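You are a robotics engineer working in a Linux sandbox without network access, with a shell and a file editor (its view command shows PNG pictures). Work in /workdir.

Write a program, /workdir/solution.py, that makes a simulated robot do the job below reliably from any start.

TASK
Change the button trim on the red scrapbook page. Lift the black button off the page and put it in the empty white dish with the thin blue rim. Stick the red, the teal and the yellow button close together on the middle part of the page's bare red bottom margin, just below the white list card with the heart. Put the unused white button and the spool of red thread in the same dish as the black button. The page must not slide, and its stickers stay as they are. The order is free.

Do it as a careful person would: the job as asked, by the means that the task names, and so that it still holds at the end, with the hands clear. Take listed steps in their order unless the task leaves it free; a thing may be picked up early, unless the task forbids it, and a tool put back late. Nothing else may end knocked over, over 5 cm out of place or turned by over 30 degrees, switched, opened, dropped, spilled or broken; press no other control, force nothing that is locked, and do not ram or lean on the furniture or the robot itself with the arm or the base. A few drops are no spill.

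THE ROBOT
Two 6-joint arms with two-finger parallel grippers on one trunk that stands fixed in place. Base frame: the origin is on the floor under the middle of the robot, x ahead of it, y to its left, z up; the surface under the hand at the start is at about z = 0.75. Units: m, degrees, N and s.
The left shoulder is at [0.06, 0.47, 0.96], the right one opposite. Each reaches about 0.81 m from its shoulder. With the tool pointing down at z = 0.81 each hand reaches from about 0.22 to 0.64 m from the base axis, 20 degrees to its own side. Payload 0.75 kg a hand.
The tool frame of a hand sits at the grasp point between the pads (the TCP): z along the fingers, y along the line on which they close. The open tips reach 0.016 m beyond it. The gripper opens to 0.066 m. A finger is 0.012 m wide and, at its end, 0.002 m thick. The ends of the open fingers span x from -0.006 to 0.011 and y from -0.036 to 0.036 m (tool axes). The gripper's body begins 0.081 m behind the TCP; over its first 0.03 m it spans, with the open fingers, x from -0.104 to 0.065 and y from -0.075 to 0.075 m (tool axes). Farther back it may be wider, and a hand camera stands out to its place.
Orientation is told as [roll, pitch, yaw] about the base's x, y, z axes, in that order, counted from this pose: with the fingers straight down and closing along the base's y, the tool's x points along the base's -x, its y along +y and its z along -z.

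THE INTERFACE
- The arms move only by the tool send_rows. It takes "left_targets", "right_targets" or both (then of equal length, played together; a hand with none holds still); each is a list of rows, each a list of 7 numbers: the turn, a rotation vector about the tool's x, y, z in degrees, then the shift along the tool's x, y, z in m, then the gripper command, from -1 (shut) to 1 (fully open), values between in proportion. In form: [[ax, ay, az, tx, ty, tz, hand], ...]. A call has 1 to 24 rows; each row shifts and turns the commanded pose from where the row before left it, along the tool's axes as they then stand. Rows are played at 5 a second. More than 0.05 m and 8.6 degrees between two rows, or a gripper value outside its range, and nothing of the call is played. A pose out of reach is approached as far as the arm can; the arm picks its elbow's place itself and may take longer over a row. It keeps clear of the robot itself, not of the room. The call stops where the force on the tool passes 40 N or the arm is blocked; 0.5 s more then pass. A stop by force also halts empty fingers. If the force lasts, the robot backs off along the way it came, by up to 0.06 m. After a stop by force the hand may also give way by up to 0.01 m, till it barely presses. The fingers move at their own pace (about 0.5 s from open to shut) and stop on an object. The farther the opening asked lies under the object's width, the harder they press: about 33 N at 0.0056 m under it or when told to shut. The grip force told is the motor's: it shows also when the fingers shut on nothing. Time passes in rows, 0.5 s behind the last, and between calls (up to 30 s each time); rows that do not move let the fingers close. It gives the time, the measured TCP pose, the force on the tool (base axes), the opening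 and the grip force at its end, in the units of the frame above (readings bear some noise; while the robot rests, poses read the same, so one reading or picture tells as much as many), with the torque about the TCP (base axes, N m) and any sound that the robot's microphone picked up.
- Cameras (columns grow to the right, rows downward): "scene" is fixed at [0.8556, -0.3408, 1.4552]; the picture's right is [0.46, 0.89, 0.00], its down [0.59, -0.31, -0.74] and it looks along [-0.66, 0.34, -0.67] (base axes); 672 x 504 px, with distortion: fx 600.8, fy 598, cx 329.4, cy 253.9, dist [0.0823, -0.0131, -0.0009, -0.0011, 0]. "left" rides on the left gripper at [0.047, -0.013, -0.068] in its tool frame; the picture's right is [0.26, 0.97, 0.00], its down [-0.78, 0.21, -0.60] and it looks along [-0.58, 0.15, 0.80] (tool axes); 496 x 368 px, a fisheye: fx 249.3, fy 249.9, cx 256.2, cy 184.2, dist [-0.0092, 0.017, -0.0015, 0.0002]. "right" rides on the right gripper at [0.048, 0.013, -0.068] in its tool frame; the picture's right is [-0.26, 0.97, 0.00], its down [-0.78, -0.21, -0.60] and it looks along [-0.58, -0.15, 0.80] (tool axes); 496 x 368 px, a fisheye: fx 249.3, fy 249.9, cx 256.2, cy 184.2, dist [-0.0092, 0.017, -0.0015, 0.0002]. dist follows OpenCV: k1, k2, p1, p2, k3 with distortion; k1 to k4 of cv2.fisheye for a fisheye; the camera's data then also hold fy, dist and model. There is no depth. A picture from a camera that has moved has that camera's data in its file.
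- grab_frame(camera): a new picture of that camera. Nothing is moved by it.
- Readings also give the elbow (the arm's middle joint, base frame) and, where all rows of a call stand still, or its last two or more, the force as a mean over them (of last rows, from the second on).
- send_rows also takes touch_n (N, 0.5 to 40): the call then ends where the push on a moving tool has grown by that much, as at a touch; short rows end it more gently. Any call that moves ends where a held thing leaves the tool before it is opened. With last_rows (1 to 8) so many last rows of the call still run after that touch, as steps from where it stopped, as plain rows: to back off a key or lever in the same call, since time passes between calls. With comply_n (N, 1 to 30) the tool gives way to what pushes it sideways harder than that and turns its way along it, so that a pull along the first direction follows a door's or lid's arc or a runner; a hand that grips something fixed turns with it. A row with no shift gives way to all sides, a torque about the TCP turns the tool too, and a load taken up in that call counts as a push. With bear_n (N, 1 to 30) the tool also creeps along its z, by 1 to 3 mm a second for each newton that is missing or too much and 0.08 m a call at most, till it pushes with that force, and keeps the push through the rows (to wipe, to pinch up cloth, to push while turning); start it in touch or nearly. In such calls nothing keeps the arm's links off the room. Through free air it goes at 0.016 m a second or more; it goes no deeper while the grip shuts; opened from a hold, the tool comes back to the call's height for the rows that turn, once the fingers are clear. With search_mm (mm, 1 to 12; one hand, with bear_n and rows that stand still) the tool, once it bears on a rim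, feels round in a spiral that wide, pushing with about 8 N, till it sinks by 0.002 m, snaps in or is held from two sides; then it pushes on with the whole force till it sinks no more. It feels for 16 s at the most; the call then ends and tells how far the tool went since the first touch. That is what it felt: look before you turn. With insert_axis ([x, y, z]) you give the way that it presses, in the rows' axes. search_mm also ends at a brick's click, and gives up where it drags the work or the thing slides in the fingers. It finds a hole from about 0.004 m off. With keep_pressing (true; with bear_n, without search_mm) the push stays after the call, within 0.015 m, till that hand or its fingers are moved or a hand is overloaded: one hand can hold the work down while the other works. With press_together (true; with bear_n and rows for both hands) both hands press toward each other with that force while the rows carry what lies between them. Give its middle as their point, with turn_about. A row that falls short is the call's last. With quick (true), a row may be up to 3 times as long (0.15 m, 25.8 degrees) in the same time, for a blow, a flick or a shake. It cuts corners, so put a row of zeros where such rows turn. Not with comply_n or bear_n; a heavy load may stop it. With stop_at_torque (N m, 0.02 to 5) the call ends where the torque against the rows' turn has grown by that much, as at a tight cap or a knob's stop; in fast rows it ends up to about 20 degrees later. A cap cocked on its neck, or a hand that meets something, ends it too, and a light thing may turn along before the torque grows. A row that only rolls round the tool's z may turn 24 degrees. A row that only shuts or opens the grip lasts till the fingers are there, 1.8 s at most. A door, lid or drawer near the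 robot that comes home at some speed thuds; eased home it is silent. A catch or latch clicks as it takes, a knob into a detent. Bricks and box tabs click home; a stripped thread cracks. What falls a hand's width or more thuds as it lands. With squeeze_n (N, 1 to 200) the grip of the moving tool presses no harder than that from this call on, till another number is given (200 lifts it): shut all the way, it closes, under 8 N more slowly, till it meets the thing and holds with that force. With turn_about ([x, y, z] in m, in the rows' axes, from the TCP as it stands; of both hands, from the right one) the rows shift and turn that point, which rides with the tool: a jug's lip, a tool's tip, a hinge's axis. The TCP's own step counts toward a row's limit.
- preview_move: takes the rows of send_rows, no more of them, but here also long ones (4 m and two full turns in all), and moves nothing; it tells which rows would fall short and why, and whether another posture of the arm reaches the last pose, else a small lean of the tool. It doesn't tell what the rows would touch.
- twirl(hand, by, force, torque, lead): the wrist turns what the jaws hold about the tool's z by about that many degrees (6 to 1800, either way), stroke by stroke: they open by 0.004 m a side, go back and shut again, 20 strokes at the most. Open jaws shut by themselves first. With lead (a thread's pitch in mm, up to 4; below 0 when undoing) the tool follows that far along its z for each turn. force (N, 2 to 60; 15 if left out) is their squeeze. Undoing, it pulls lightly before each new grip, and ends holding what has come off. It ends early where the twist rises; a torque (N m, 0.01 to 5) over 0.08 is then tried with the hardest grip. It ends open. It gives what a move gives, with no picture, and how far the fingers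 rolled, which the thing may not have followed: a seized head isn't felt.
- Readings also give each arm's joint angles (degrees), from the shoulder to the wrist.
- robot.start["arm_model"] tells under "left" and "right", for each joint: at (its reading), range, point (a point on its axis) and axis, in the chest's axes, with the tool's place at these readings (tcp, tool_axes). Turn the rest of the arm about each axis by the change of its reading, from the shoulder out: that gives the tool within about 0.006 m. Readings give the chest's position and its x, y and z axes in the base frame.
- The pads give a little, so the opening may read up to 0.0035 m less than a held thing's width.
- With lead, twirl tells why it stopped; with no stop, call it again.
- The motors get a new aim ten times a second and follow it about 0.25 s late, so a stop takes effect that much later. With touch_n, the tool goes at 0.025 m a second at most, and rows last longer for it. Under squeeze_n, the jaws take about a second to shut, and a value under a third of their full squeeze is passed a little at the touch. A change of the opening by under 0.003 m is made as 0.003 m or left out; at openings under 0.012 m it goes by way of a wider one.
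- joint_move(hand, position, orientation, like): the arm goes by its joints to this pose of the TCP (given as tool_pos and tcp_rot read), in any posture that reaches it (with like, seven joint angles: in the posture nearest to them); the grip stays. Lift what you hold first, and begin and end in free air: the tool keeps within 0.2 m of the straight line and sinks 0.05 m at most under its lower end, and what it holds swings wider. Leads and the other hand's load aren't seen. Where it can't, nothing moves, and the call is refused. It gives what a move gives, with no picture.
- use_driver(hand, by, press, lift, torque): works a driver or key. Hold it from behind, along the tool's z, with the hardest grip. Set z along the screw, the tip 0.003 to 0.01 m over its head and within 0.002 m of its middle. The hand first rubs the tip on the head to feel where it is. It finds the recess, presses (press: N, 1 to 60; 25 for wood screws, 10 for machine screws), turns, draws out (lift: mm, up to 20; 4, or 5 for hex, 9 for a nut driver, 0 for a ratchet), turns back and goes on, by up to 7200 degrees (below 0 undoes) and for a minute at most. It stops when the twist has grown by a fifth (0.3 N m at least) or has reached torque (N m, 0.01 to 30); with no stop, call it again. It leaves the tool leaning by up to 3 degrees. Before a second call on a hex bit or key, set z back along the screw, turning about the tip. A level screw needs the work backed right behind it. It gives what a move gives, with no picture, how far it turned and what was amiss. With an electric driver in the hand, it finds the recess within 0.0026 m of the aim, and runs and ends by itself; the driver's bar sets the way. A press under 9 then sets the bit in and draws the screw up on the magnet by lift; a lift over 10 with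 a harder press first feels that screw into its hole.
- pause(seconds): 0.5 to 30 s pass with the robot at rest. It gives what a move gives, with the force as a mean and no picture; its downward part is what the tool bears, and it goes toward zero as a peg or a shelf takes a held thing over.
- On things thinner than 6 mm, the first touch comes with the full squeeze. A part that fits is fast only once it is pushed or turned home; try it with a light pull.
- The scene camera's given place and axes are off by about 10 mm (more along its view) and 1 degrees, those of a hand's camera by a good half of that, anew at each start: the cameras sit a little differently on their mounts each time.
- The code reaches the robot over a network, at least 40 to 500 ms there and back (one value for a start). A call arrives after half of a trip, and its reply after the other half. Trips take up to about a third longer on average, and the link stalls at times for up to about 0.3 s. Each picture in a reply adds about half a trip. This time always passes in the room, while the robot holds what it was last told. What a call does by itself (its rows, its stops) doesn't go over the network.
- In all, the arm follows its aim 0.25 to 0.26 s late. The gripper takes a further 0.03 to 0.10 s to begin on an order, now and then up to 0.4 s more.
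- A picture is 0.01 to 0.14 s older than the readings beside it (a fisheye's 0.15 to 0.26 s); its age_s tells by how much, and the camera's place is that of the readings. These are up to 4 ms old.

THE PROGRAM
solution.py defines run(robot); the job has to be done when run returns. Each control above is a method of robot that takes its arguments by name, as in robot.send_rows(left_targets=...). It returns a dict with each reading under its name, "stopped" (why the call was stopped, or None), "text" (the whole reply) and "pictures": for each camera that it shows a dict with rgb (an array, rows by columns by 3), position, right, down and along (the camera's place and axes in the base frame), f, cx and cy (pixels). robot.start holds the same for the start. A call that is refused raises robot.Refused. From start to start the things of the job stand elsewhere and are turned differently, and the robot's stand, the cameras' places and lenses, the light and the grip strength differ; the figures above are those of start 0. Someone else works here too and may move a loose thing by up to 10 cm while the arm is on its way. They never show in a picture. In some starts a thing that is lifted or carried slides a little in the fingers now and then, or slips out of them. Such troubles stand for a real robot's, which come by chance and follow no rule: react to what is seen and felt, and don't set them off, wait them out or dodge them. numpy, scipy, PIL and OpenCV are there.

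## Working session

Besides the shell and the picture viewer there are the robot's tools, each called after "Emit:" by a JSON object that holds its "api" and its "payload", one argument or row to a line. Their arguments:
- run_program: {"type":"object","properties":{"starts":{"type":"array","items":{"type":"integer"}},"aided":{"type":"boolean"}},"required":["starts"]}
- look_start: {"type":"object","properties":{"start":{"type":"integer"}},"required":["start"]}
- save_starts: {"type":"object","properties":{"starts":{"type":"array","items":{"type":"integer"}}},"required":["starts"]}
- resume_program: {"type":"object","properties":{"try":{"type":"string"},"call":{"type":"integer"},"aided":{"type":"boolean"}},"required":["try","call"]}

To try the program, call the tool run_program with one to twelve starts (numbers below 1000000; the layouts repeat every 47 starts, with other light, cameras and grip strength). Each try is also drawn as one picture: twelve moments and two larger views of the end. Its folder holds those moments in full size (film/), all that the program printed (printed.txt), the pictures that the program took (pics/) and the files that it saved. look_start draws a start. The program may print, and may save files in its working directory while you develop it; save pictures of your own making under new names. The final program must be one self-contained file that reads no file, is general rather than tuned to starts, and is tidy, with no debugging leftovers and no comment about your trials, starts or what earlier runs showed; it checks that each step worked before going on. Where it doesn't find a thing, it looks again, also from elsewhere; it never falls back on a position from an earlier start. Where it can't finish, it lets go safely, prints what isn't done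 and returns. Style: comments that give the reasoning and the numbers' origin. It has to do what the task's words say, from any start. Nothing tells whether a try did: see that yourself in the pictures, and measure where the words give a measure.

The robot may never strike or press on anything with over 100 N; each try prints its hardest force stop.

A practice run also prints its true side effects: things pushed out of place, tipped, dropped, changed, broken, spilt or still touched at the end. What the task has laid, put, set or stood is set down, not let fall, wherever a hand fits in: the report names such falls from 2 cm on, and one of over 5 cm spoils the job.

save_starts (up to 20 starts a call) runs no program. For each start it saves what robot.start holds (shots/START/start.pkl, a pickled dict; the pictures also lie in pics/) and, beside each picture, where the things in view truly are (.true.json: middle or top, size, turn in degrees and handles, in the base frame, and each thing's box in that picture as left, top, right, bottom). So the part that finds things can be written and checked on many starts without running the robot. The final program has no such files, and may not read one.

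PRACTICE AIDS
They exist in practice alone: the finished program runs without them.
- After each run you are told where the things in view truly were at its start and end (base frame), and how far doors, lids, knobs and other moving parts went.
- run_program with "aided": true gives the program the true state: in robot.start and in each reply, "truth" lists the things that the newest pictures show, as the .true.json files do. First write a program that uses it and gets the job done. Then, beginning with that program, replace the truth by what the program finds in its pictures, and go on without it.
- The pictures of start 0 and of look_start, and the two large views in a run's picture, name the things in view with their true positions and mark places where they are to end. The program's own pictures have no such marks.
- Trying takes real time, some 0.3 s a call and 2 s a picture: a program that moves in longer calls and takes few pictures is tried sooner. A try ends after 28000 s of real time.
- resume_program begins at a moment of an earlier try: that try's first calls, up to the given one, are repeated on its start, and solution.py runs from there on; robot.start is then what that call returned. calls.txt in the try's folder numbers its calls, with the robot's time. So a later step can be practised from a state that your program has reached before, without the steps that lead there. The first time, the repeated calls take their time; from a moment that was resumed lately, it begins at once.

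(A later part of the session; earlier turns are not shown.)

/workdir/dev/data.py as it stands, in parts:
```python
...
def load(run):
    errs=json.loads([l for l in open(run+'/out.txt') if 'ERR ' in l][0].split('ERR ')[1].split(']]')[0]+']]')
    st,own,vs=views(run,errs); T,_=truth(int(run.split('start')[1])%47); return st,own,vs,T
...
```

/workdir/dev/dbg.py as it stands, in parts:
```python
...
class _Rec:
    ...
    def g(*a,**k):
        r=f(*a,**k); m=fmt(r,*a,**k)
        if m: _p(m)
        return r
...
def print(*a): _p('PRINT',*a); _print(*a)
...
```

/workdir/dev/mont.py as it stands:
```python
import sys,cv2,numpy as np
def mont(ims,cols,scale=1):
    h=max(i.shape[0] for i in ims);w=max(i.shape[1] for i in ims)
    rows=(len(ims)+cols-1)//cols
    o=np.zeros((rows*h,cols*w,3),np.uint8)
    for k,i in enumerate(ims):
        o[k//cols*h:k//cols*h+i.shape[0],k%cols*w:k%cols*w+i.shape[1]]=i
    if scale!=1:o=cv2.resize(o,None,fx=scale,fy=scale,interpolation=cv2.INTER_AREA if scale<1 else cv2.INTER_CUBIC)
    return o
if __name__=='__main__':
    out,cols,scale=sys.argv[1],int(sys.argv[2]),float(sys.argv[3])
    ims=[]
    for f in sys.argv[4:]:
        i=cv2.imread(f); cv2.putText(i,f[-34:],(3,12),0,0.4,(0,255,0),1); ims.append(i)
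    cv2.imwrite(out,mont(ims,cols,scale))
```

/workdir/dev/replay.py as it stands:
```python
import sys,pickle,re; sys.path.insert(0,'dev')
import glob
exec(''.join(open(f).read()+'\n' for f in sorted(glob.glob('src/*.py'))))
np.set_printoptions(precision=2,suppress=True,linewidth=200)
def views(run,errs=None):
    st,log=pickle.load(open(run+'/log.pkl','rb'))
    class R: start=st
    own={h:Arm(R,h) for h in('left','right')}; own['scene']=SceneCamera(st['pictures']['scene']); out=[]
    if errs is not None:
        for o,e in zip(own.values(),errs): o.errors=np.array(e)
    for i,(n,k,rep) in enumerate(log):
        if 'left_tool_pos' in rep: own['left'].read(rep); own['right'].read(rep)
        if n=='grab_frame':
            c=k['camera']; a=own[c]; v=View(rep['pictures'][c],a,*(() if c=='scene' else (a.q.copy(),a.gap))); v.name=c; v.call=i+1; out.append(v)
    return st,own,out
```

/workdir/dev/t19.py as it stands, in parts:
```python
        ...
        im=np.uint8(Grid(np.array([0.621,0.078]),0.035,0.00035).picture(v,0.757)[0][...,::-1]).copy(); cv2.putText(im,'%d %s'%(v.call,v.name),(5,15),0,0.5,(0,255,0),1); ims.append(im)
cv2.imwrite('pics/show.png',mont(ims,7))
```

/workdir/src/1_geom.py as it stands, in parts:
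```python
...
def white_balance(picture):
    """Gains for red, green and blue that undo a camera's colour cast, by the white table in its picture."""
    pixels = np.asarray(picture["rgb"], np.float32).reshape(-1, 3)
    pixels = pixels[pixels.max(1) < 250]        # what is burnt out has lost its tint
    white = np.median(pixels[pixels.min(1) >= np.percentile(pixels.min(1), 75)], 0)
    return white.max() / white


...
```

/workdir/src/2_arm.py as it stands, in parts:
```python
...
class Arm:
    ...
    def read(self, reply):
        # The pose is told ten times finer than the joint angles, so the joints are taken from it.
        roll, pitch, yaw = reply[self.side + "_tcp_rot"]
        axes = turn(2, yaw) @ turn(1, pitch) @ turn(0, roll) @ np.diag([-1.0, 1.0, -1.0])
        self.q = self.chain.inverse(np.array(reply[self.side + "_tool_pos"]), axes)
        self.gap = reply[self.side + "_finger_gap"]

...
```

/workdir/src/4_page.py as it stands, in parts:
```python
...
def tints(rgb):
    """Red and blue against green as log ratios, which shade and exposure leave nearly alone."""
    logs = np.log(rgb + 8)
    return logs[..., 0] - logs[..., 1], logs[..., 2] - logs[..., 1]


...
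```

Emit:
{"api": "save_starts", "payload": {
  "starts": [194,195,196,197,198,199,200,201,202,203,204,205,206,207,208,209,210,211,212,213]
}}

```text
shots/194: start.pkl, pics/000_scene.true.json, pics/000_right.true.json, pics/000_left.true.json
shots/195: start.pkl, pics/000_scene.true.json, pics/000_right.true.json, pics/000_left.true.json
shots/196: start.pkl, pics/000_scene.true.json, pics/000_right.true.json, pics/000_left.true.json
shots/197: start.pkl, pics/000_scene.true.json, pics/000_right.true.json, pics/000_left.true.json
shots/198: start.pkl, pics/000_scene.true.json, pics/000_right.true.json, pics/000_left.true.json
shots/199: start.pkl, pics/000_scene.true.json, pics/000_right.true.json, pics/000_left.true.json
shots/200: start.pkl, pics/000_scene.true.json, pics/000_right.true.json, pics/000_left.true.json
shots/201: start.pkl, pics/000_scene.true.json, pics/000_right.true.json, pics/000_left.true.json
shots/202: start.pkl, pics/000_scene.true.json, pics/000_right.true.json, pics/000_left.true.json
shots/203: start.pkl, pics/000_scene.true.json, pics/000_right.true.json, pics/000_left.true.json
shots/204: start.pkl, pics/000_scene.true.json, pics/000_right.true.json, pics/000_left.true.json
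shots/205: start.pkl, pics/000_scene.true.json, pics/000_right.true.json, pics/000_left.true.json
shots/206: start.pkl, pics/000_scene.true.json, pics/000_right.true.json, pics/000_left.true.json
shots/207: start.pkl, pics/000_scene.true.json, pics/000_right.true.json, pics/000_left.true.json
shots/208: start.pkl, pics/000_scene.true.json, pics/000_right.true.json, pics/000_left.true.json
shots/209: start.pkl, pics/000_scene.true.json, pics/000_right.true.json, pics/000_left.true.json
shots/210: start.pkl, pics/000_scene.true.json, pics/000_right.true.json, pics/000_left.true.json
shots/211: start.pkl, pics/000_scene.true.json, pics/000_right.true.json, pics/000_left.true.json
shots/212: start.pkl, pics/000_scene.true.json, pics/000_right.true.json, pics/000_left.true.json
shots/213: start.pkl, pics/000_scene.true.json, pics/000_right.true.json, pics/000_left.true.json
```

```bash
cd /workdir && cat > dev/t21.py <<'E'
exec(open('dev/replay.py').read())
import os
rows=[]
for s in sorted(int(d) for d in os.listdir('shots')):
    st=pickle.load(open(f'shots/{s}/start.pkl','rb'))
    for c in('scene','left','right'):
        rgb=st['pictures'][c]['rgb'].astype(np.float32); g=white_balance(st['pictures'][c]); y=rgb.mean(2)
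        p90=np.percentile(rgb.max(2),90); burnt=(rgb.max(2)>=254).mean()
        hp=y-cv2.GaussianBlur(y,(0,0),1.5); m=y>np.percentile(y,70); noise=1.48*np.median(abs(hp[m]))
        g1=np.hypot(*np.gradient(cv2.GaussianBlur(y,(0,0),0.5))); g2=np.hypot(*np.gradient(cv2.GaussianBlur(y,(0,0),2.0))); e=g2>np.percentile(g2,98)
        sharp=np.percentile(g1[e],90)/np.percentile(g2[e],90)
        red=np.percentile(tints(np.minimum(rgb*g,255))[0],99); dark=np.percentile(y[80:-20,100:-100],1)
        rows.append((s,c,-np.log(g[0]/g[1]),-np.log(g[2]/g[1]),p90,burnt,noise,sharp,red,dark))
names='castR castB p90 burnt noise sharp red dark'.split()
for grp in (('scene',),('left','right')):
    R=[r for r in rows if r[1] in grp]; print(grp,len(R))
    for i,n in enumerate(names):
        R.sort(key=lambda r:r[2+i]); f=lambda r:'%d%s:%.2f'%(r[0],r[1][0],r[2+i])
        old=[r[2+i] for r in R if r[0]<37]
        print(' ',n,'med %.2f'%R[len(R)//2][2+i],'old %.2f..%.2f'%(min(old),max(old)),'|',*map(f,R[:4]),'..',*map(f,R[-4:]))
E
python dev/t21.py
```

```text
('scene',) 137
  castR med -0.00 old -0.05..0.05 | 123s:-0.08 111s:-0.07 106s:-0.06 99s:-0.06 .. 28s:0.05 110s:0.06 126s:0.06 141s:0.12
  castB med -0.00 old -0.03..0.09 | 141s:-0.07 177s:-0.06 147s:-0.04 125s:-0.04 .. 208s:0.05 170s:0.06 30s:0.07 9s:0.09
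  p90 med 193.00 old 166.00..252.00 | 109s:151.00 189s:162.00 32s:166.00 156s:169.00 .. 26s:236.00 158s:238.00 203s:251.00 22s:252.00
  burnt med 0.00 old 0.00..0.09 | 109s:0.00 189s:0.00 32s:0.00 148s:0.00 .. 24s:0.03 158s:0.04 203s:0.08 22s:0.09
  noise med 1.23 old 0.76..2.46 | 202s:0.66 120s:0.69 204s:0.73 128s:0.74 .. 190s:2.46 208s:2.52 143s:2.67 124s:2.69
  sharp med 2.57 old 2.16..2.99 | 141s:2.05 160s:2.06 206s:2.10 122s:2.15 .. 6s:2.99 96s:3.00 119s:3.01 154s:3.11
  red med 0.82 old 0.65..0.88 | 160s:0.61 122s:0.64 116s:0.65 20s:0.65 .. 208s:0.88 159s:0.88 156s:0.89 176s:0.89
  dark med 11.67 old 4.33..21.67 | 105s:3.00 146s:3.67 109s:4.33 32s:4.33 .. 102s:21.67 21s:21.67 204s:23.00 162s:25.33
('left', 'right') 274
  castR med -0.00 old -0.04..0.06 | 118r:-0.11 198r:-0.08 109l:-0.08 117r:-0.08 .. 141r:0.07 120l:0.08 123r:0.08 113l:0.09
  castB med -0.00 old -0.06..0.04 | 199l:-0.10 121r:-0.08 27l:-0.06 13r:-0.06 .. 117r:0.05 97r:0.05 198r:0.06 164l:0.07
  p90 med 216.00 old 173.00..255.00 | 208r:161.00 172l:162.00 35l:173.00 157l:173.00 .. 22r:255.00 158r:255.00 203r:255.00 197r:255.00
  burnt med 0.00 old 0.00..0.18 | 208r:0.00 172l:0.00 35l:0.00 157l:0.00 .. 158r:0.18 171l:0.20 203r:0.26 197r:0.32
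  noise med 1.28 old 0.62..2.68 | 197r:0.45 158r:0.58 22r:0.62 15r:0.69 .. 177l:2.68 195l:2.75 119l:2.75 145l:2.78
  sharp med 2.17 old 1.67..2.65 | 33l:1.67 119r:1.69 174r:1.72 106r:1.73 .. 162r:2.62 30r:2.65 188l:2.66 145l:2.66
  red med 0.66 old 0.16..0.78 | 19l:0.16 160l:0.19 99r:0.24 207l:0.24 .. 165r:0.77 31l:0.77 33r:0.78 172r:0.81
  dark med 6.67 old 3.33..23.33 | 208r:2.00 145l:2.33 149r:2.67 114r:2.67 .. 19r:18.67 113r:19.00 160r:22.67 33r:23.33
```

```bash
cd /workdir && cat > dev/t22.py <<'E'
exec(open('dev/replay.py').read())
from mont import mont
ims=[]
for s,c in ((197,'right'),(203,'right'),(171,'left'),(208,'right'),(172,'left'),(118,'right'),(160,'right'),(145,'left'),(119,'right')):
    p=pickle.load(open(f'shots/{s}/start.pkl','rb'))['pictures'][c]
    im=np.uint8(np.minimum(p['rgb']*white_balance(p),255))[...,::-1].copy(); cv2.putText(im,'%d %s'%(s,c),(5,15),0,0.5,(0,255,0),1); ims.append(im)
cv2.imwrite('pics/show.png',mont(ims,3))
E
python dev/t22.py
```

```text
(no output)
```

View /workdir/pics/show.png

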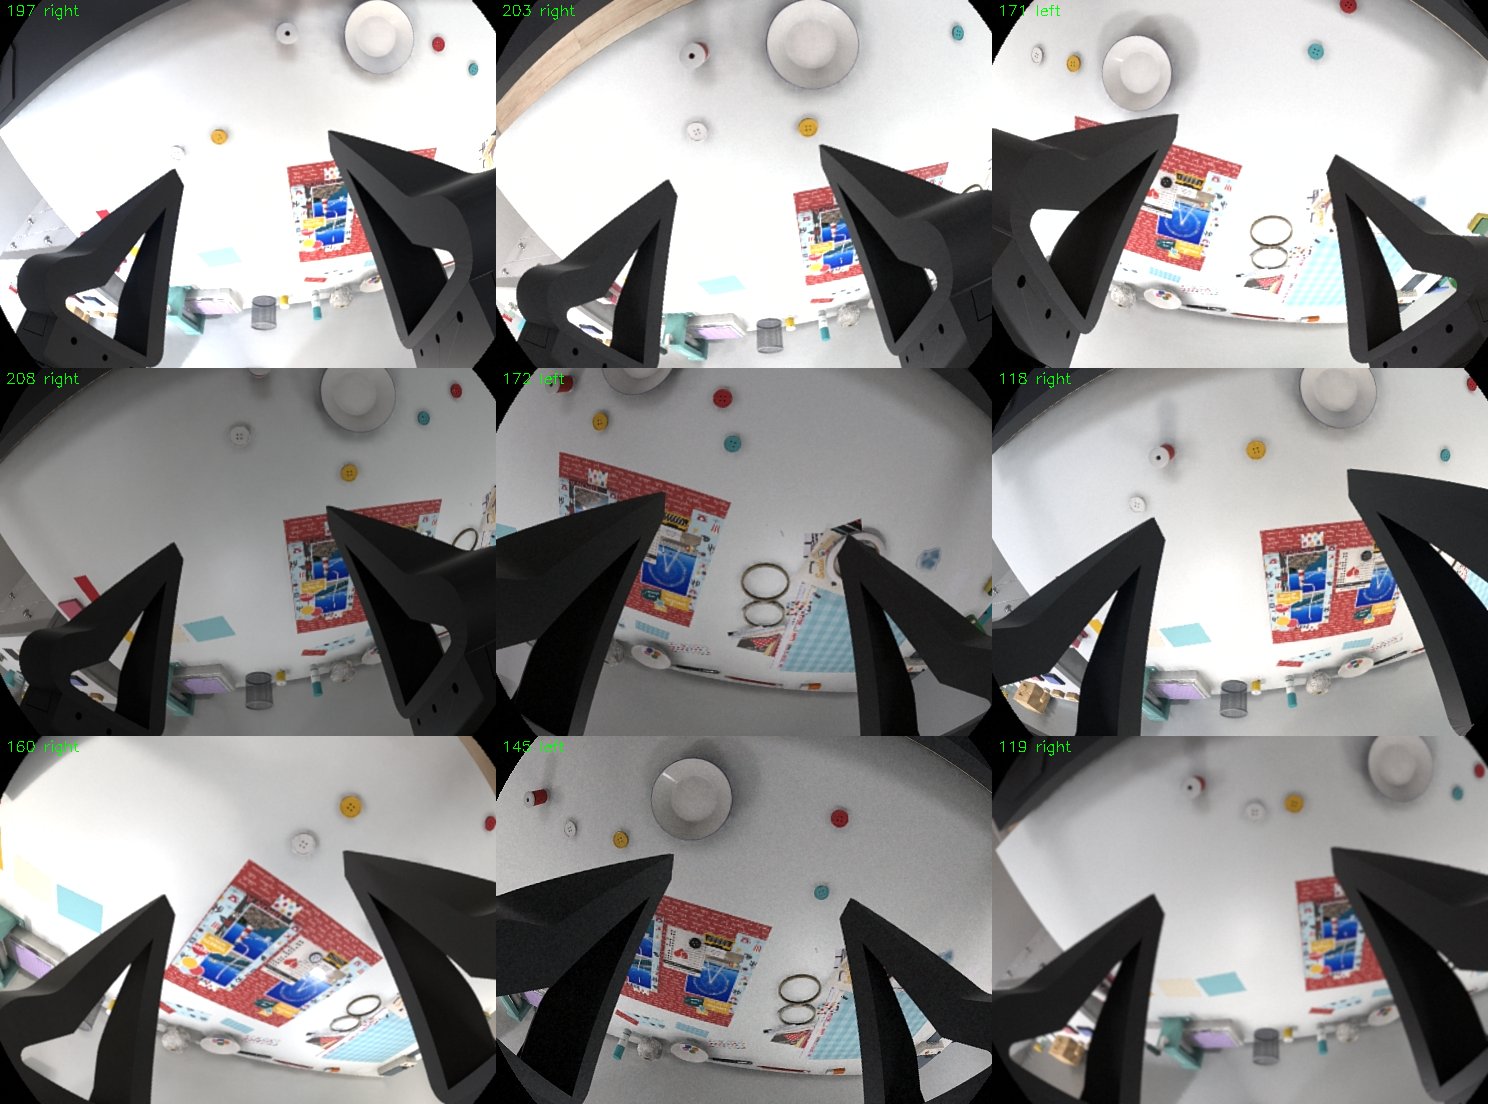

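```bash
cd /workdir && cat src/*.py dev/dbg.py > solution.py; python -c "import ast;ast.parse(open('solution.py').read())"; awk 'length>120' src/*.py
```

```text
(no output)
```

Emit:
{"api": "run_program", "payload": {
  "starts": [62,197,171,208,172,160,145,119]
}}

```text
start 62: the program ran to its end; ended at 409 s after 252 calls; force stops 0; side effects: none; picture: runs/037_start62/film.png
truly, at the start (base frame, m): self-adhesive button middle [0.621, 0.075, 0.754], turned -70.0 degrees; bead dish middle [0.314, -0.033, 0.762], turned 153.0 degrees; self-adhesive button middle [0.243, 0.189, 0.753], turned 150.0 degrees; page bottom margin top [0.568, 0.054, 0.75], turned -95.0 degrees; self-adhesive button middle [0.329, 0.199, 0.753], turned -14.0 degrees; self-adhesive button middle [0.424, -0.062, 0.753], turned -10.0 degrees; self-adhesive button middle [0.382, -0.207, 0.753], turned -2.0 degrees; thread spool middle [0.283, -0.163, 0.771], turned 134.0 degrees; film strip paper middle [0.593, 0.339, 0.75], its own corners [[0.566, 0.348, 0.75], [0.577, 0.316, 0.75], [0.62, 0.331, 0.75], [0.61, 0.363, 0.75]], 100% lying open; black paper offcut middle [0.566, 0.386, 0.75], its own corners [[0.525, 0.392, 0.75], [0.558, 0.351, 0.75], [0.604, 0.375, 0.75], [0.576, 0.427, 0.75]], 100% lying open; paper camera middle [0.593, 0.362, 0.752], its own corners [[0.575, 0.384, 0.752], [0.564, 0.358, 0.752], [0.611, 0.339, 0.752], [0.622, 0.365, 0.753]], 100% lying open; paper clock face middle [0.595, 0.366, 0.751], its own corners [[0.581, 0.379, 0.751], [0.581, 0.351, 0.751], [0.61, 0.352, 0.752], [0.61, 0.381, 0.752]], 100% lying open; small paper flag middle [0.574, 0.393, 0.752], its own corners [[0.57, 0.39, 0.752], [0.57, 0.389, 0.752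], [0.578, 0.386, 0.752], [0.577, 0.407, 0.752]], 100% lying open; paper pennant middle [0.596, 0.367, 0.752], its own corners [[0.583, 0.367, 0.752], [0.583, 0.365, 0.752], [0.614, 0.355, 0.753], [0.604, 0.381, 0.752]], 100% lying open; paper word strip middle [0.56, 0.414, 0.751], its own corners [[0.558, 0.428, 0.751], [0.557, 0.4, 0.751], [0.562, 0.399, 0.751], [0.563, 0.428, 0.751]], 100% lying open; paper label middle [0.569, 0.408, 0.752], its own corners [[0.569, 0.422, 0.752], [0.564, 0.395, 0.752], [0.569, 0.393, 0.752], [0.574, 0.421, 0.752]], 100% lying open
truly, at the end (base frame, m): self-adhesive button middle [0.329, -0.017, 0.76], turned 180.0 degrees; bead dish middle [0.314, -0.033, 0.762], turned 153.0 degrees; self-adhesive button middle [0.572, 0.088, 0.753], turned -164.0 degrees; page bottom margin top [0.568, 0.055, 0.75], turned -95.0 degrees; self-adhesive button middle [0.567, 0.029, 0.753], turned 41.0 degrees; self-adhesive button middle [0.573, 0.057, 0.753], turned 10.0 degrees; self-adhesive button middle [0.327, -0.047, 0.761], turned 30.0 degrees; thread spool middle [0.298, -0.026, 0.779], turned 151.0 degrees; paper word strip middle [0.56, 0.414, 0.751], its own corners [[0.558, 0.428, 0.751], [0.557, 0.4, 0.751], [0.562, 0.399, 0.751], [0.563, 0.428, 0.751]], 100% lying open; black paper offcut middle [0.566, 0.386, 0.75], its own corners [[0.525, 0.392, 0.75], [0.558, 0.351, 0.75], [0.604, 0.375, 0.75], [0.576, 0.427, 0.75]], 100% lying open; paper label middle [0.569, 0.408, 0.752], its own corners [[0.569, 0.422, 0.752], [0.564, 0.395, 0.752], [0.569, 0.393, 0.752], [0.574, 0.421, 0.752]], 100% lying open; small paper flag middle [0.574, 0.393, 0.752], its own corners [[0.57, 0.39, 0.752], [0.57, 0.389, 0.752], [0.578, 0.386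, 0.752], [0.577, 0.407, 0.752]], 100% lying open; starry paper card middle [0.588, 0.426, 0.751], its own corners [[0.567, 0.461, 0.751], [0.563, 0.386, 0.751], [0.61, 0.391, 0.752], [0.612, 0.466, 0.752]], 100% lying open; white tape roll middle [0.595, 0.418, 0.757], turned -90.0 degrees; seat ticket middle [0.592, 0.411, 0.752], its own corners [[0.58, 0.433, 0.752], [0.586, 0.386, 0.752], [0.602, 0.389, 0.752], [0.601, 0.436, 0.752]], 100% lying open; paper ticket middle [0.595, 0.419, 0.752], its own corners [[0.576, 0.427, 0.752], [0.596, 0.397, 0.752], [0.614, 0.41, 0.753], [0.594, 0.44, 0.752]], 100% lying open
The job is done.

start 197: the program ran to its end; ended at 562 s after 310 calls; force stops 0; side effects: none; picture: runs/037_start197/film.png
truly, at the start (base frame, m): self-adhesive button middle [0.571, 0.125, 0.754], turned -70.0 degrees; bead dish middle [0.287, 0.122, 0.762], turned 94.0 degrees; self-adhesive button middle [0.309, 0.236, 0.753], turned -10.0 degrees; page bottom margin top [0.518, 0.104, 0.75], turned -95.0 degrees; self-adhesive button middle [0.357, 0.318, 0.753], turned -23.0 degrees; self-adhesive button middle [0.391, -0.15, 0.753], turned 11.0 degrees; self-adhesive button middle [0.398, -0.234, 0.753], turned 77.0 degrees; thread spool middle [0.258, -0.006, 0.771], turned -72.0 degrees; film strip paper middle [0.543, 0.39, 0.75], its own corners [[0.516, 0.398, 0.75], [0.527, 0.366, 0.75], [0.57, 0.381, 0.75], [0.56, 0.413, 0.75]], 100% lying open; paper camera middle [0.543, 0.412, 0.752], its own corners [[0.525, 0.434, 0.752], [0.514, 0.408, 0.752], [0.561, 0.389, 0.752], [0.572, 0.415, 0.753]], 100% lying open; black paper offcut middle [0.516, 0.436, 0.75], its own corners [[0.475, 0.442, 0.75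], [0.508, 0.401, 0.75], [0.554, 0.425, 0.75], [0.526, 0.477, 0.75]], 100% lying open; short piece of twine middle [0.591, 0.137, 0.753]; paper film frame middle [0.582, 0.406, 0.753], its own corners [[0.567, 0.411, 0.752], [0.571, 0.394, 0.752], [0.596, 0.401, 0.753], [0.592, 0.419, 0.753]], 100% lying open; seat ticket middle [0.542, 0.461, 0.752], its own corners [[0.53, 0.483, 0.752], [0.536, 0.436, 0.752], [0.552, 0.439, 0.752], [0.551, 0.486, 0.752]], 100% lying open; heart sticker middle [0.603, 0.1, 0.752], turned -90.0 degrees; white tape roll middle [0.545, 0.468, 0.757], turned -90.0 degrees
truly, at the end (base frame, m): bead dish middle [0.287, 0.122, 0.762], turned 94.0 degrees; self-adhesive button middle [0.523, 0.136, 0.753], turned -15.0 degrees; page bottom margin top [0.517, 0.105, 0.75], turned -95.0 degrees; self-adhesive button middle [0.517, 0.081, 0.753], turned -16.0 degrees; self-adhesive button middle [0.518, 0.107, 0.753], turned 24.0 degrees; self-adhesive button middle [0.302, 0.11, 0.761], turned 108.0 degrees; black paper offcut middle [0.516, 0.436, 0.75], its own corners [[0.475, 0.442, 0.75], [0.508, 0.401, 0.75], [0.554, 0.425, 0.75], [0.526, 0.477, 0.75]], 100% lying open; paper camera middle [0.543, 0.412, 0.752], its own corners [[0.525, 0.434, 0.752], [0.514, 0.408, 0.752], [0.561, 0.389, 0.752], [0.572, 0.415, 0.753]], 100% lying open; white tape roll middle [0.545, 0.468, 0.757], turned -90.0 degrees; starry paper card middle [0.538, 0.476, 0.751], its own corners [[0.517, 0.511, 0.751], [0.513, 0.436, 0.751], [0.56, 0.441, 0.752], [0.562, 0.516, 0.752]], 100% lying open; film strip paper middle [0.543, 0.39, 0.75], its own corners [[0.516, 0.398, 0.75], [0.527, 0.366, 0.75], [0.57, 0.381, 0.75], [0.56, 0.413, 0.75]], 100%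 lying open; paper ticket middle [0.545, 0.469, 0.752], its own corners [[0.526, 0.477, 0.752], [0.546, 0.447, 0.752], [0.564, 0.46, 0.753], [0.544, 0.49, 0.752]], 100% lying open; card strip middle [0.53, -0.515, 0.75], turned -93.0 degrees; sheet of clear wrapping film middle [0.567, 0.455, 0.751], its own corners [[0.518, 0.533, 0.75], [0.499, 0.394, 0.75], [0.616, 0.375, 0.752], [0.634, 0.52, 0.753]], 100% lying open; backing card middle [0.569, 0.452, 0.752], its own corners [[0.522, 0.523, 0.751], [0.508, 0.395, 0.751], [0.614, 0.38, 0.753], [0.631, 0.51, 0.754]], 100% lying open; round paper tag middle [0.577, 0.429, 0.753], its own corners [[0.558, 0.448, 0.752], [0.558, 0.408, 0.753], [0.597, 0.41, 0.754], [0.597, 0.451, 0.753]], 100% lying open
the yellow button has been moved
The job is done.

start 171: the program ran to its end; ended at 725 s after 360 calls; force stops 0; side effects: none; picture: runs/037_start171/film.png
truly, at the start (base frame, m): self-adhesive button middle [0.571, 0.125, 0.754], turned -70.0 degrees; bead dish middle [0.391, 0.065, 0.762], turned -120.0 degrees; self-adhesive button middle [0.226, 0.318, 0.753], turned -103.0 degrees; page bottom margin top [0.518, 0.105, 0.75], turned -95.0 degrees; self-adhesive button middle [0.307, 0.296, 0.753], turned 178.0 degrees; self-adhesive button middle [0.39, -0.058, 0.753], turned 177.0 degrees; self-adhesive button middle [0.379, -0.143, 0.753], turned -116.0 degrees; thread spool middle [0.253, -0.166, 0.771], turned -143.0 degrees; short piece of twine middle [0.591, 0.137, 0.753]; film strip paper middle [0.543, 0.39, 0.75], its own corners [[0.516, 0.398, 0.75], [0.527, 0.366, 0.75], [0.57, 0.381, 0.75], [0.56, 0.414, 0.75]], 100% lying open; paper camera middle [0.543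, 0.412, 0.752], its own corners [[0.525, 0.434, 0.752], [0.514, 0.408, 0.752], [0.561, 0.39, 0.752], [0.572, 0.415, 0.753]], 100% lying open; black paper offcut middle [0.516, 0.436, 0.75], its own corners [[0.475, 0.443, 0.75], [0.508, 0.401, 0.75], [0.554, 0.425, 0.75], [0.526, 0.477, 0.75]], 100% lying open; heart sticker middle [0.603, 0.1, 0.752], turned -90.0 degrees; ticket booth sticker middle [0.633, -0.031, 0.756], turned -90.0 degrees; paper pennant middle [0.546, 0.417, 0.752], its own corners [[0.533, 0.417, 0.752], [0.533, 0.415, 0.752], [0.563, 0.405, 0.753], [0.554, 0.431, 0.752]], 100% lying open; long piece of twine middle [0.628, 0.02, 0.755]
truly, at the end (base frame, m): self-adhesive button middle [0.409, 0.079, 0.76], turned 171.0 degrees; bead dish middle [0.391, 0.065, 0.762], turned -120.0 degrees; self-adhesive button middle [0.521, 0.136, 0.753], turned -64.0 degrees; page bottom margin top [0.517, 0.105, 0.75], turned -95.0 degrees; self-adhesive button middle [0.342, 0.107, 0.753], turned -22.0 degrees; self-adhesive button middle [0.521, 0.104, 0.753], turned 170.0 degrees; self-adhesive button middle [0.404, 0.051, 0.761], turned -101.0 degrees; thread spool middle [0.379, 0.077, 0.779], turned -164.0 degrees; film strip paper middle [0.543, 0.39, 0.75], its own corners [[0.516, 0.398, 0.75], [0.527, 0.366, 0.75], [0.57, 0.381, 0.75], [0.56, 0.414, 0.75]], 100% lying open; card strip middle [0.53, -0.515, 0.75], turned -93.0 degrees; sheet of clear wrapping film middle [0.567, 0.456, 0.751], its own corners [[0.518, 0.533, 0.75], [0.498, 0.394, 0.75], [0.616, 0.375, 0.752], [0.634, 0.52, 0.753]], 100% lying open; backing card middle [0.569, 0.452, 0.752], its own corners [[0.522, 0.523, 0.751], [0.508, 0.396, 0.751], [0.614, 0.38, 0.753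], [0.631, 0.511, 0.754]], 100% lying open; punch lever middle [0.625, -0.62, 0.808], turned to -14.0 degrees (shut -14.0, open 0.0); punch ram middle [0.62, -0.62, 0.788], slid to 0.0122 (shut -0.001, open 0.014)
truly, parts that move: punch lever turns from -14 (shut) to 0 (open) degrees: -14 at the start, -14 to -14 on the way, -14 at the end; punch ram slides from -1 (shut) to 14 (open) mm: 12.2 at the start, 12.2 to 12.2 on the way, 12.2 at the end
the yellow button has been moved
the teal button is not held: the fingers are 0 mm apart
the teal button is not held: the fingers are 0 mm apart
no hand has room to reach the teal button and its place
no hand has room to reach the teal button and its place
no hand has room to reach the teal button and its place
no hand has room to reach the teal button and its place
no hand has room to reach the teal button and its place
no hand has room to reach the teal button and its place
no hand has room to reach the teal button and its place
no hand has room to reach the teal button and its place
no hand has room to reach the teal button and its place
no hand has room to reach the teal button and its place
no hand has room to reach the teal button and its place
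no hand has room to reach the teal button and its place
no hand has room to reach the teal button and its place
no hand has room to reach the teal button and its place
no hand has room to reach the teal button and its place
no hand has room to reach the teal button and its place
Not done: teal button.

start 208: the program ran to its end; ended at 405 s after 266 calls; force stops 0; side effects: none; picture: runs/037_start208/film.png
truly, at the start (base frame, m): self-adhesive button middle [0.571, 0.125, 0.754], turned -70.0 degrees; bead dish middle [0.309, 0.084, 0.762], turned -36.0 degrees; self-adhesive button middle [0.314, 0.274, 0.753], turned 34.0 degrees; page bottom margin top [0.518, 0.104, 0.75], turned -95.0 degrees; self-adhesive button middle [0.357, 0.199, 0.753], turned 178.0 degrees; self-adhesive button middle [0.426, 0.058, 0.753], turned -5.0 degrees; self-adhesive button middle [0.335, -0.085, 0.753], turned 165.0 degrees; thread spool middle [0.25, -0.034, 0.771], turned 12.0 degrees; ticket booth sticker middle [0.633, -0.031, 0.756], turned -90.0 degrees; long piece of twine middle [0.628, 0.019, 0.755]; film strip paper middle [0.543, 0.39, 0.75], its own corners [[0.516, 0.398, 0.75], [0.527, 0.366, 0.75], [0.57, 0.381, 0.75], [0.56, 0.413, 0.75]], 100% lying open; scrapbook page middle [0.646, 0.08, 0.752], turned -95.0 degrees; heart sticker middle [0.603, 0.1, 0.752], turned -90.0 degrees; black paper offcut middle [0.516, 0.436, 0.75], its own corners [[0.475, 0.442, 0.75], [0.508, 0.401, 0.75], [0.554, 0.425, 0.75], [0.526, 0.477, 0.75]], 100% lying open; paper camera middle [0.543, 0.412, 0.752], its own corners [[0.525, 0.434, 0.752], [0.514, 0.408, 0.752], [0.561, 0.389, 0.752], [0.572, 0.415, 0.753]], 100% lying open;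 paper pennant middle [0.546, 0.417, 0.752], its own corners [[0.533, 0.417, 0.752], [0.533, 0.415, 0.752], [0.564, 0.405, 0.753], [0.554, 0.431, 0.752]], 100% lying open
truly, at the end (base frame, m): self-adhesive button middle [0.328, 0.096, 0.76], turned -180.0 degrees; bead dish middle [0.309, 0.084, 0.762], turned -36.0 degrees; self-adhesive button middle [0.522, 0.138, 0.753], turned 33.0 degrees; page bottom margin top [0.518, 0.105, 0.75], turned -95.0 degrees; self-adhesive button middle [0.518, 0.078, 0.753], turned -165.0 degrees; self-adhesive button middle [0.52, 0.107, 0.753], turned 8.0 degrees; self-adhesive button middle [0.321, 0.069, 0.761], turned 174.0 degrees; thread spool middle [0.3, 0.095, 0.779], turned 4.0 degrees; paper word strip middle [0.51, 0.464, 0.751], its own corners [[0.508, 0.478, 0.751], [0.507, 0.45, 0.751], [0.512, 0.449, 0.751], [0.513, 0.478, 0.751]], 100% lying open; black paper offcut middle [0.516, 0.436, 0.75], its own corners [[0.475, 0.442, 0.75], [0.508, 0.401, 0.75], [0.554, 0.425, 0.75], [0.526, 0.477, 0.75]], 100% lying open; paper label middle [0.519, 0.458, 0.752], its own corners [[0.519, 0.472, 0.752], [0.514, 0.445, 0.752], [0.519, 0.443, 0.752], [0.524, 0.471, 0.752]], 100% lying open; paper camera middle [0.543, 0.412, 0.752], its own corners [[0.525, 0.434, 0.752], [0.514, 0.408, 0.752], [0.561, 0.389, 0.752], [0.572, 0.415, 0.753]], 100% lying open; white tape roll middle [0.545, 0.468, 0.757], turned -90.0 degrees; starry paper card middle [0.538, 0.476, 0.751], its own corners [[0.517, 0.511, 0.751], [0.513, 0.436, 0.751], [0.56, 0.441, 0.752], [0.562, 0.516, 0.752]], 100% lying open; seat ticket middle [0.542, 0.461, 0.752], its own corners [[0.53, 0.483, 0.752], [0.536, 0.436, 0.752], [0.552, 0.439,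 0.752], [0.551, 0.486, 0.752]], 100% lying open; paper clock face middle [0.545, 0.416, 0.751], its own corners [[0.531, 0.429, 0.751], [0.531, 0.401, 0.751], [0.56, 0.402, 0.752], [0.56, 0.431, 0.752]], 100% lying open
The job is done.

start 172: the program ran to its end; ended at 488 s after 283 calls; force stops 0; side effects: none; picture: runs/037_start172/film.png
truly, at the start (base frame, m): self-adhesive button middle [0.521, 0.075, 0.754], turned -70.0 degrees; bead dish middle [0.277, 0.034, 0.762], turned 17.0 degrees; self-adhesive button middle [0.319, 0.151, 0.753], turned -82.0 degrees; page bottom margin top [0.468, 0.054, 0.75], turned -95.0 degrees; self-adhesive button middle [0.375, 0.178, 0.753], turned 82.0 degrees; self-adhesive button middle [0.375, -0.022, 0.753], turned -77.0 degrees; self-adhesive button middle [0.345, -0.296, 0.753], turned -20.0 degrees; thread spool middle [0.319, -0.09, 0.771], turned -49.0 degrees; film strip paper middle [0.493, 0.34, 0.75], its own corners [[0.466, 0.348, 0.75], [0.477, 0.316, 0.75], [0.52, 0.331, 0.75], [0.51, 0.363, 0.75]], 100% lying open; paper camera middle [0.493, 0.362, 0.752], its own corners [[0.475, 0.384, 0.752], [0.464, 0.358, 0.752], [0.511, 0.339, 0.752], [0.522, 0.365, 0.753]], 100% lying open; paper clock face middle [0.495, 0.366, 0.751], its own corners [[0.481, 0.379, 0.751], [0.481, 0.351, 0.751], [0.51, 0.352, 0.752], [0.51, 0.381, 0.752]], 100% lying open; black paper offcut middle [0.466, 0.386, 0.75], its own corners [[0.425, 0.392, 0.75], [0.458, 0.351, 0.75], [0.504, 0.375, 0.75], [0.476, 0.427, 0.75]], 100% lying open; paper pennant middle [0.496, 0.367, 0.752], its own corners [[0.483, 0.367, 0.752], [0.483, 0.365, 0.752], [0.514, 0.355, 0.753], [0.504, 0.381,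 0.752]], 100% lying open; small paper flag middle [0.474, 0.393, 0.752], its own corners [[0.47, 0.39, 0.752], [0.47, 0.389, 0.752], [0.478, 0.386, 0.752], [0.477, 0.407, 0.752]], 100% lying open; short piece of twine middle [0.541, 0.087, 0.753]; ticket booth sticker middle [0.583, -0.081, 0.756], turned -90.0 degrees
truly, at the end (base frame, m): self-adhesive button middle [0.294, 0.05, 0.76], turned 175.0 degrees; bead dish middle [0.277, 0.034, 0.762], turned 17.0 degrees; self-adhesive button middle [0.472, 0.085, 0.753], turned -74.0 degrees; page bottom margin top [0.468, 0.054, 0.75], turned -95.0 degrees; self-adhesive button middle [0.464, 0.024, 0.753], turned 93.0 degrees; self-adhesive button middle [0.469, 0.053, 0.753], turned -66.0 degrees; self-adhesive button middle [0.291, 0.021, 0.761], turned 11.0 degrees; thread spool middle [0.262, 0.043, 0.779], turned -40.0 degrees; paper word strip middle [0.46, 0.414, 0.751], its own corners [[0.458, 0.428, 0.751], [0.457, 0.4, 0.751], [0.462, 0.399, 0.751], [0.463, 0.428, 0.751]], 100% lying open; paper label middle [0.469, 0.408, 0.752], its own corners [[0.469, 0.422, 0.752], [0.464, 0.395, 0.752], [0.469, 0.393, 0.752], [0.474, 0.421, 0.752]], 100% lying open; black paper offcut middle [0.466, 0.386, 0.75], its own corners [[0.425, 0.392, 0.75], [0.458, 0.351, 0.75], [0.504, 0.375, 0.75], [0.476, 0.427, 0.75]], 100% lying open; small paper flag middle [0.474, 0.393, 0.752], its own corners [[0.47, 0.39, 0.752], [0.47, 0.389, 0.752], [0.478, 0.386, 0.752], [0.477, 0.407, 0.752]], 100% lying open; white tape roll middle [0.495, 0.418, 0.757], turned -90.0 degrees; starry paper card middle [0.488, 0.426, 0.751], its own corners [[0.467, 0.461, 0.751], [0.463, 0.386, 0.751], [0.51, 0.391, 0.752], [0.512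, 0.466, 0.752]], 100% lying open; seat ticket middle [0.492, 0.411, 0.752], its own corners [[0.48, 0.433, 0.752], [0.486, 0.386, 0.752], [0.502, 0.389, 0.752], [0.501, 0.436, 0.752]], 100% lying open; paper ticket middle [0.495, 0.419, 0.752], its own corners [[0.476, 0.427, 0.752], [0.496, 0.397, 0.752], [0.514, 0.41, 0.753], [0.494, 0.44, 0.752]], 100% lying open
The job is done.

start 160: the program ran to its end; ended at 746 s after 429 calls; force stops 0; side effects: none; picture: runs/037_start160/film.png
truly, at the start (base frame, m): self-adhesive button middle [0.634, -0.173, 0.754], turned -115.0 degrees; bead dish middle [0.57, -0.02, 0.762], turned 128.0 degrees; self-adhesive button middle [0.433, 0.139, 0.753], turned -32.0 degrees; page bottom margin top [0.581, -0.151, 0.75], turned -140.0 degrees; self-adhesive button middle [0.627, 0.063, 0.753], turned -35.0 degrees; self-adhesive button middle [0.396, -0.103, 0.753], turned -135.0 degrees; self-adhesive button middle [0.434, -0.168, 0.753], turned 47.0 degrees; thread spool middle [0.274, -0.017, 0.771], turned -98.0 degrees; ticket booth sticker middle [0.567, -0.328, 0.756], turned -135.0 degrees; long piece of twine middle [0.6, -0.289, 0.755]; scrapbook page middle [0.655, -0.259, 0.752], turned -140.0 degrees; heart sticker middle [0.638, -0.214, 0.752], turned -135.0 degrees; short piece of twine middle [0.656, -0.18, 0.753]; card middle [0.446, -0.559, 0.75], turned -131.0 degrees
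truly, at the end (base frame, m): self-adhesive button middle [0.588, -0.006, 0.76], turned -62.0 degrees; bead dish middle [0.573, -0.023, 0.762], turned 129.0 degrees; self-adhesive button middle [0.608, -0.13, 0.753], turned -72.0 degrees; page bottom margin top [0.582, -0.149, 0.75], turned -140.0 degrees; self-adhesive button middle [0.561, -0.169, 0.753], turned -109.0 degrees; self-adhesive button middle [0.587, -0.151, 0.753], turned -163.0 degrees; self-adhesive button middle [0.585, -0.036, 0.761], turned 9.0 degrees; thread spool middle [0.56, -0.009, 0.779], turned -156.0 degrees; card middle [0.446, -0.559, 0.75], turned -131.0 degrees; card middle [0.357, -0.64, 0.75], turned -140.0 degrees; card strip middle [0.152, -0.597, 0.75], turned -138.0 degrees; card strip middle [0.255, -0.7, 0.75], turned -133.0 degrees; ticket booth sticker middle [0.568, -0.327, 0.756], turned -135.0 degrees; press crank middle [0.365, -0.782, 0.868], turned to 0.0 degrees (shut 0.0, open 360.0); punch lever middle [0.145, -0.739, 0.808], turned to -14.0 degrees (shut -14.0, open 0.0); punch ram middle [0.142, -0.735, 0.788], slid to 0.0122 (shut -0.001, open 0.014)
truly, parts that move: press crank turns from 0 (shut) to 360 (open) degrees: 0 at the start, 0 to 0 on the way, 0 at the end; punch lever turns from -14 (shut) to 0 (open) degrees: -14 at the start, -14 to -14 on the way, -14 at the end; punch ram slides from -1 (shut) to 14 (open) mm: 12.2 at the start, 12.2 to 12.2 on the way, 12.2 at the end
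the red button is not held: the fingers are 1 mm apart
the teal button is not where it seemed to be
The job is done.

start 145: the program ran to its end; ended at 1130 s after 583 calls; force stops 0; side effects: none; picture: runs/037_start145/film.png
truly, at the start (base frame, m): self-adhesive button middle [0.571, 0.025, 0.754], turned -70.0 degrees; bead dish middle [0.335, -0.002, 0.762], turned 27.0 degrees; self-adhesive button middle [0.318, 0.192, 0.753], turned 101.0 degrees; page bottom margin top [0.518, 0.004, 0.75], turned -95.0 degrees; self-adhesive button middle [0.43, 0.202, 0.753], turned 39.0 degrees; self-adhesive button middle [0.41, -0.113, 0.753], turned -58.0 degrees; self-adhesive button middle [0.401, -0.22, 0.753], turned 113.0 degrees; thread spool middle [0.344, -0.284, 0.771], turned -115.0 degrees; short piece of twine middle [0.591, 0.037, 0.753]; film strip paper middle [0.543, 0.29, 0.75], its own corners [[0.516, 0.298, 0.75], [0.527, 0.266, 0.75], [0.57, 0.281, 0.75], [0.56, 0.313, 0.75]], 100% lying open; heart sticker middle [0.603, 0.0, 0.752], turned -90.0 degrees; paper camera middle [0.543, 0.312, 0.752], its own corners [[0.525, 0.334, 0.752], [0.514, 0.308, 0.752], [0.561, 0.289, 0.752], [0.572, 0.315, 0.753]], 100% lying open; black paper offcut middle [0.516, 0.336, 0.75], its own corners [[0.475, 0.342, 0.75], [0.508, 0.301, 0.75], [0.554, 0.325, 0.75], [0.526, 0.377, 0.75]], 100% lying open; paper pennant middle [0.546, 0.317, 0.752], its own corners [[0.533, 0.317, 0.752], [0.533, 0.315, 0.752], [0.564, 0.305, 0.753], [0.554, 0.331, 0.752]], 100% lying open; paper film frame middle [0.582, 0.306, 0.753], its own corners [[0.567, 0.311, 0.752], [0.571, 0.294, 0.752], [0.596, 0.301, 0.753], [0.592, 0.319, 0.753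]], 100% lying open; brown tape roll middle [0.637, 0.236, 0.753], turned -90.0 degrees
truly, at the end (base frame, m): self-adhesive button middle [0.352, 0.012, 0.76], turned -180.0 degrees; bead dish middle [0.335, -0.002, 0.762], turned 27.0 degrees; self-adhesive button middle [0.52, 0.033, 0.753], turned 134.0 degrees; page bottom margin top [0.517, 0.002, 0.75], turned -95.0 degrees; self-adhesive button middle [0.516, -0.024, 0.753], turned 52.0 degrees; self-adhesive button middle [0.516, 0.004, 0.753], turned 29.0 degrees; self-adhesive button middle [0.345, -0.018, 0.761], turned 135.0 degrees; thread spool middle [0.319, 0.011, 0.779], turned -100.0 degrees; paper word strip middle [0.51, 0.364, 0.751], its own corners [[0.508, 0.378, 0.751], [0.507, 0.35, 0.751], [0.512, 0.349, 0.751], [0.513, 0.378, 0.751]], 100% lying open; paper label middle [0.519, 0.358, 0.752], its own corners [[0.519, 0.372, 0.752], [0.514, 0.345, 0.752], [0.519, 0.343, 0.752], [0.524, 0.371, 0.752]], 100% lying open; black paper offcut middle [0.516, 0.336, 0.75], its own corners [[0.475, 0.342, 0.75], [0.508, 0.301, 0.75], [0.554, 0.325, 0.75], [0.526, 0.377, 0.75]], 100% lying open; starry paper card middle [0.538, 0.376, 0.751], its own corners [[0.517, 0.411, 0.751], [0.513, 0.336, 0.751], [0.56, 0.341, 0.752], [0.562, 0.416, 0.752]], 100% lying open; white tape roll middle [0.545, 0.368, 0.757], turned -90.0 degrees; seat ticket middle [0.542, 0.361, 0.752], its own corners [[0.53, 0.383, 0.752], [0.536, 0.336, 0.752], [0.552, 0.339, 0.752], [0.551, 0.386, 0.752]], 100% lying open; paper ticket middle [0.545, 0.369, 0.752], its own corners [[0.526, 0.377, 0.752], [0.545, 0.347, 0.752], [0.564, 0.36, 0.753], [0.544, 0.39, 0.752]], 100% lying open; paper camera middle [0.543, 0.312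, 0.752], its own corners [[0.525, 0.334, 0.752], [0.514, 0.308, 0.752], [0.561, 0.289, 0.752], [0.572, 0.315, 0.753]], 100% lying open
the yellow button is not held: the fingers are 0 mm apart
the yellow button is not held: the fingers are 0 mm apart
the yellow button is not held: the fingers are 0 mm apart
the yellow button is not held: the fingers are 0 mm apart
the yellow button is not held: the fingers are 0 mm apart
the yellow button is not held: the fingers are 0 mm apart
the teal button has been moved
the press did not come down on the teal button
the press did not come down on the teal button
the right hand was stopped in row 2 (right hand): the held thing left the tool; the commanded pose is now the measured one
the yellow button is not where it seemed to be
the yellow button is not held: the fingers are 0 mm apart
the yellow button is not held: the fingers are 0 mm apart
the yellow button is not held: the fingers are 0 mm apart
the yellow button is not held: the fingers are 0 mm apart
the yellow button is not where it seemed to be
the press did not come down on the yellow button
the press did not come down on the yellow button
The job is done.

start 119: the program ran to its end; ended at 539 s after 311 calls; force stops 0; side effects: none; picture: runs/037_start119/film.png
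truly, at the start (base frame, m): self-adhesive button middle [0.571, 0.025, 0.754], turned -70.0 degrees; bead dish middle [0.32, 0.035, 0.762], turned 0.0 degrees; self-adhesive button middle [0.337, 0.208, 0.753], turned 151.0 degrees; page bottom margin top [0.518, 0.004, 0.75], turned -95.0 degrees; self-adhesive button middle [0.375, 0.154, 0.753], turned -56.0 degrees; self-adhesive button middle [0.354, -0.13, 0.753], turned 65.0 degrees; self-adhesive button middle [0.352, -0.188, 0.753], turned 71.0 degrees; thread spool middle [0.285, -0.253, 0.771], turned 163.0 degrees; film strip paper middle [0.543, 0.29, 0.75], its own corners [[0.516, 0.298, 0.75], [0.527, 0.266, 0.75], [0.57, 0.281, 0.75], [0.56, 0.313, 0.75]], 100% lying open; black paper offcut middle [0.516, 0.336, 0.75], its own corners [[0.475, 0.342, 0.75], [0.508, 0.301, 0.75], [0.554, 0.325, 0.75], [0.526, 0.377, 0.75]], 100% lying open; paper camera middle [0.543, 0.312, 0.752], its own corners [[0.525, 0.334, 0.752], [0.514, 0.308, 0.752], [0.561, 0.289, 0.752], [0.572, 0.315, 0.753]], 100% lying open; short piece of twine middle [0.591, 0.037, 0.753]; paper pennant middle [0.546, 0.317, 0.752], its own corners [[0.533, 0.317, 0.752], [0.533, 0.315, 0.752], [0.564, 0.305, 0.753], [0.554, 0.331, 0.752]], 100% lying open; paper word strip middle [0.51, 0.364, 0.751], its own corners [[0.508, 0.378, 0.751], [0.507, 0.35, 0.751], [0.512, 0.349, 0.751], [0.513, 0.378, 0.751]], 100% lying open; paper label middle [0.519, 0.358, 0.752], its own corners [[0.519, 0.372, 0.752], [0.514, 0.345, 0.752], [0.519, 0.343, 0.752], [0.524, 0.371, 0.752]], 100% lying open; paper film frame middle [0.582, 0.306, 0.753], its own corners [[0.567, 0.311, 0.752], [0.571, 0.294, 0.752], [0.596, 0.301, 0.753], [0.592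, 0.319, 0.753]], 100% lying open
truly, at the end (base frame, m): self-adhesive button middle [0.339, 0.049, 0.76], turned -8.0 degrees; bead dish middle [0.32, 0.035, 0.762], turned 0.0 degrees; self-adhesive button middle [0.523, 0.033, 0.753], turned 169.0 degrees; page bottom margin top [0.519, 0.003, 0.75], turned -95.0 degrees; self-adhesive button middle [0.517, -0.028, 0.753], turned -24.0 degrees; self-adhesive button middle [0.518, 0.003, 0.753], turned 30.0 degrees; self-adhesive button middle [0.332, 0.02, 0.761], turned 80.0 degrees; thread spool middle [0.308, 0.05, 0.779], turned 160.0 degrees; paper word strip middle [0.51, 0.364, 0.751], its own corners [[0.508, 0.378, 0.751], [0.507, 0.35, 0.751], [0.512, 0.349, 0.751], [0.513, 0.378, 0.751]], 100% lying open; paper label middle [0.519, 0.358, 0.752], its own corners [[0.519, 0.372, 0.752], [0.514, 0.345, 0.752], [0.519, 0.343, 0.752], [0.524, 0.371, 0.752]], 100% lying open; black paper offcut middle [0.516, 0.336, 0.75], its own corners [[0.475, 0.342, 0.75], [0.508, 0.301, 0.75], [0.554, 0.325, 0.75], [0.526, 0.377, 0.75]], 100% lying open; starry paper card middle [0.538, 0.376, 0.751], its own corners [[0.517, 0.411, 0.751], [0.513, 0.336, 0.751], [0.56, 0.341, 0.752], [0.562, 0.416, 0.752]], 100% lying open; white tape roll middle [0.545, 0.368, 0.757], turned -90.0 degrees; seat ticket middle [0.542, 0.361, 0.752], its own corners [[0.53, 0.383, 0.752], [0.536, 0.336, 0.752], [0.552, 0.339, 0.752], [0.551, 0.386, 0.752]], 100% lying open; paper ticket middle [0.545, 0.369, 0.752], its own corners [[0.526, 0.377, 0.752], [0.545, 0.347, 0.752], [0.564, 0.36, 0.753], [0.544, 0.39, 0.752]], 100% lying open; paper camera middle [0.543, 0.312, 0.752], its own corners [[0.525, 0.334, 0.752], [0.514,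 0.308, 0.752], [0.561, 0.289, 0.752], [0.572, 0.315, 0.753]], 100% lying open
the black button is not held: the fingers are 0 mm apart
the black button is not held: the fingers are 0 mm apart
The job is done.
```

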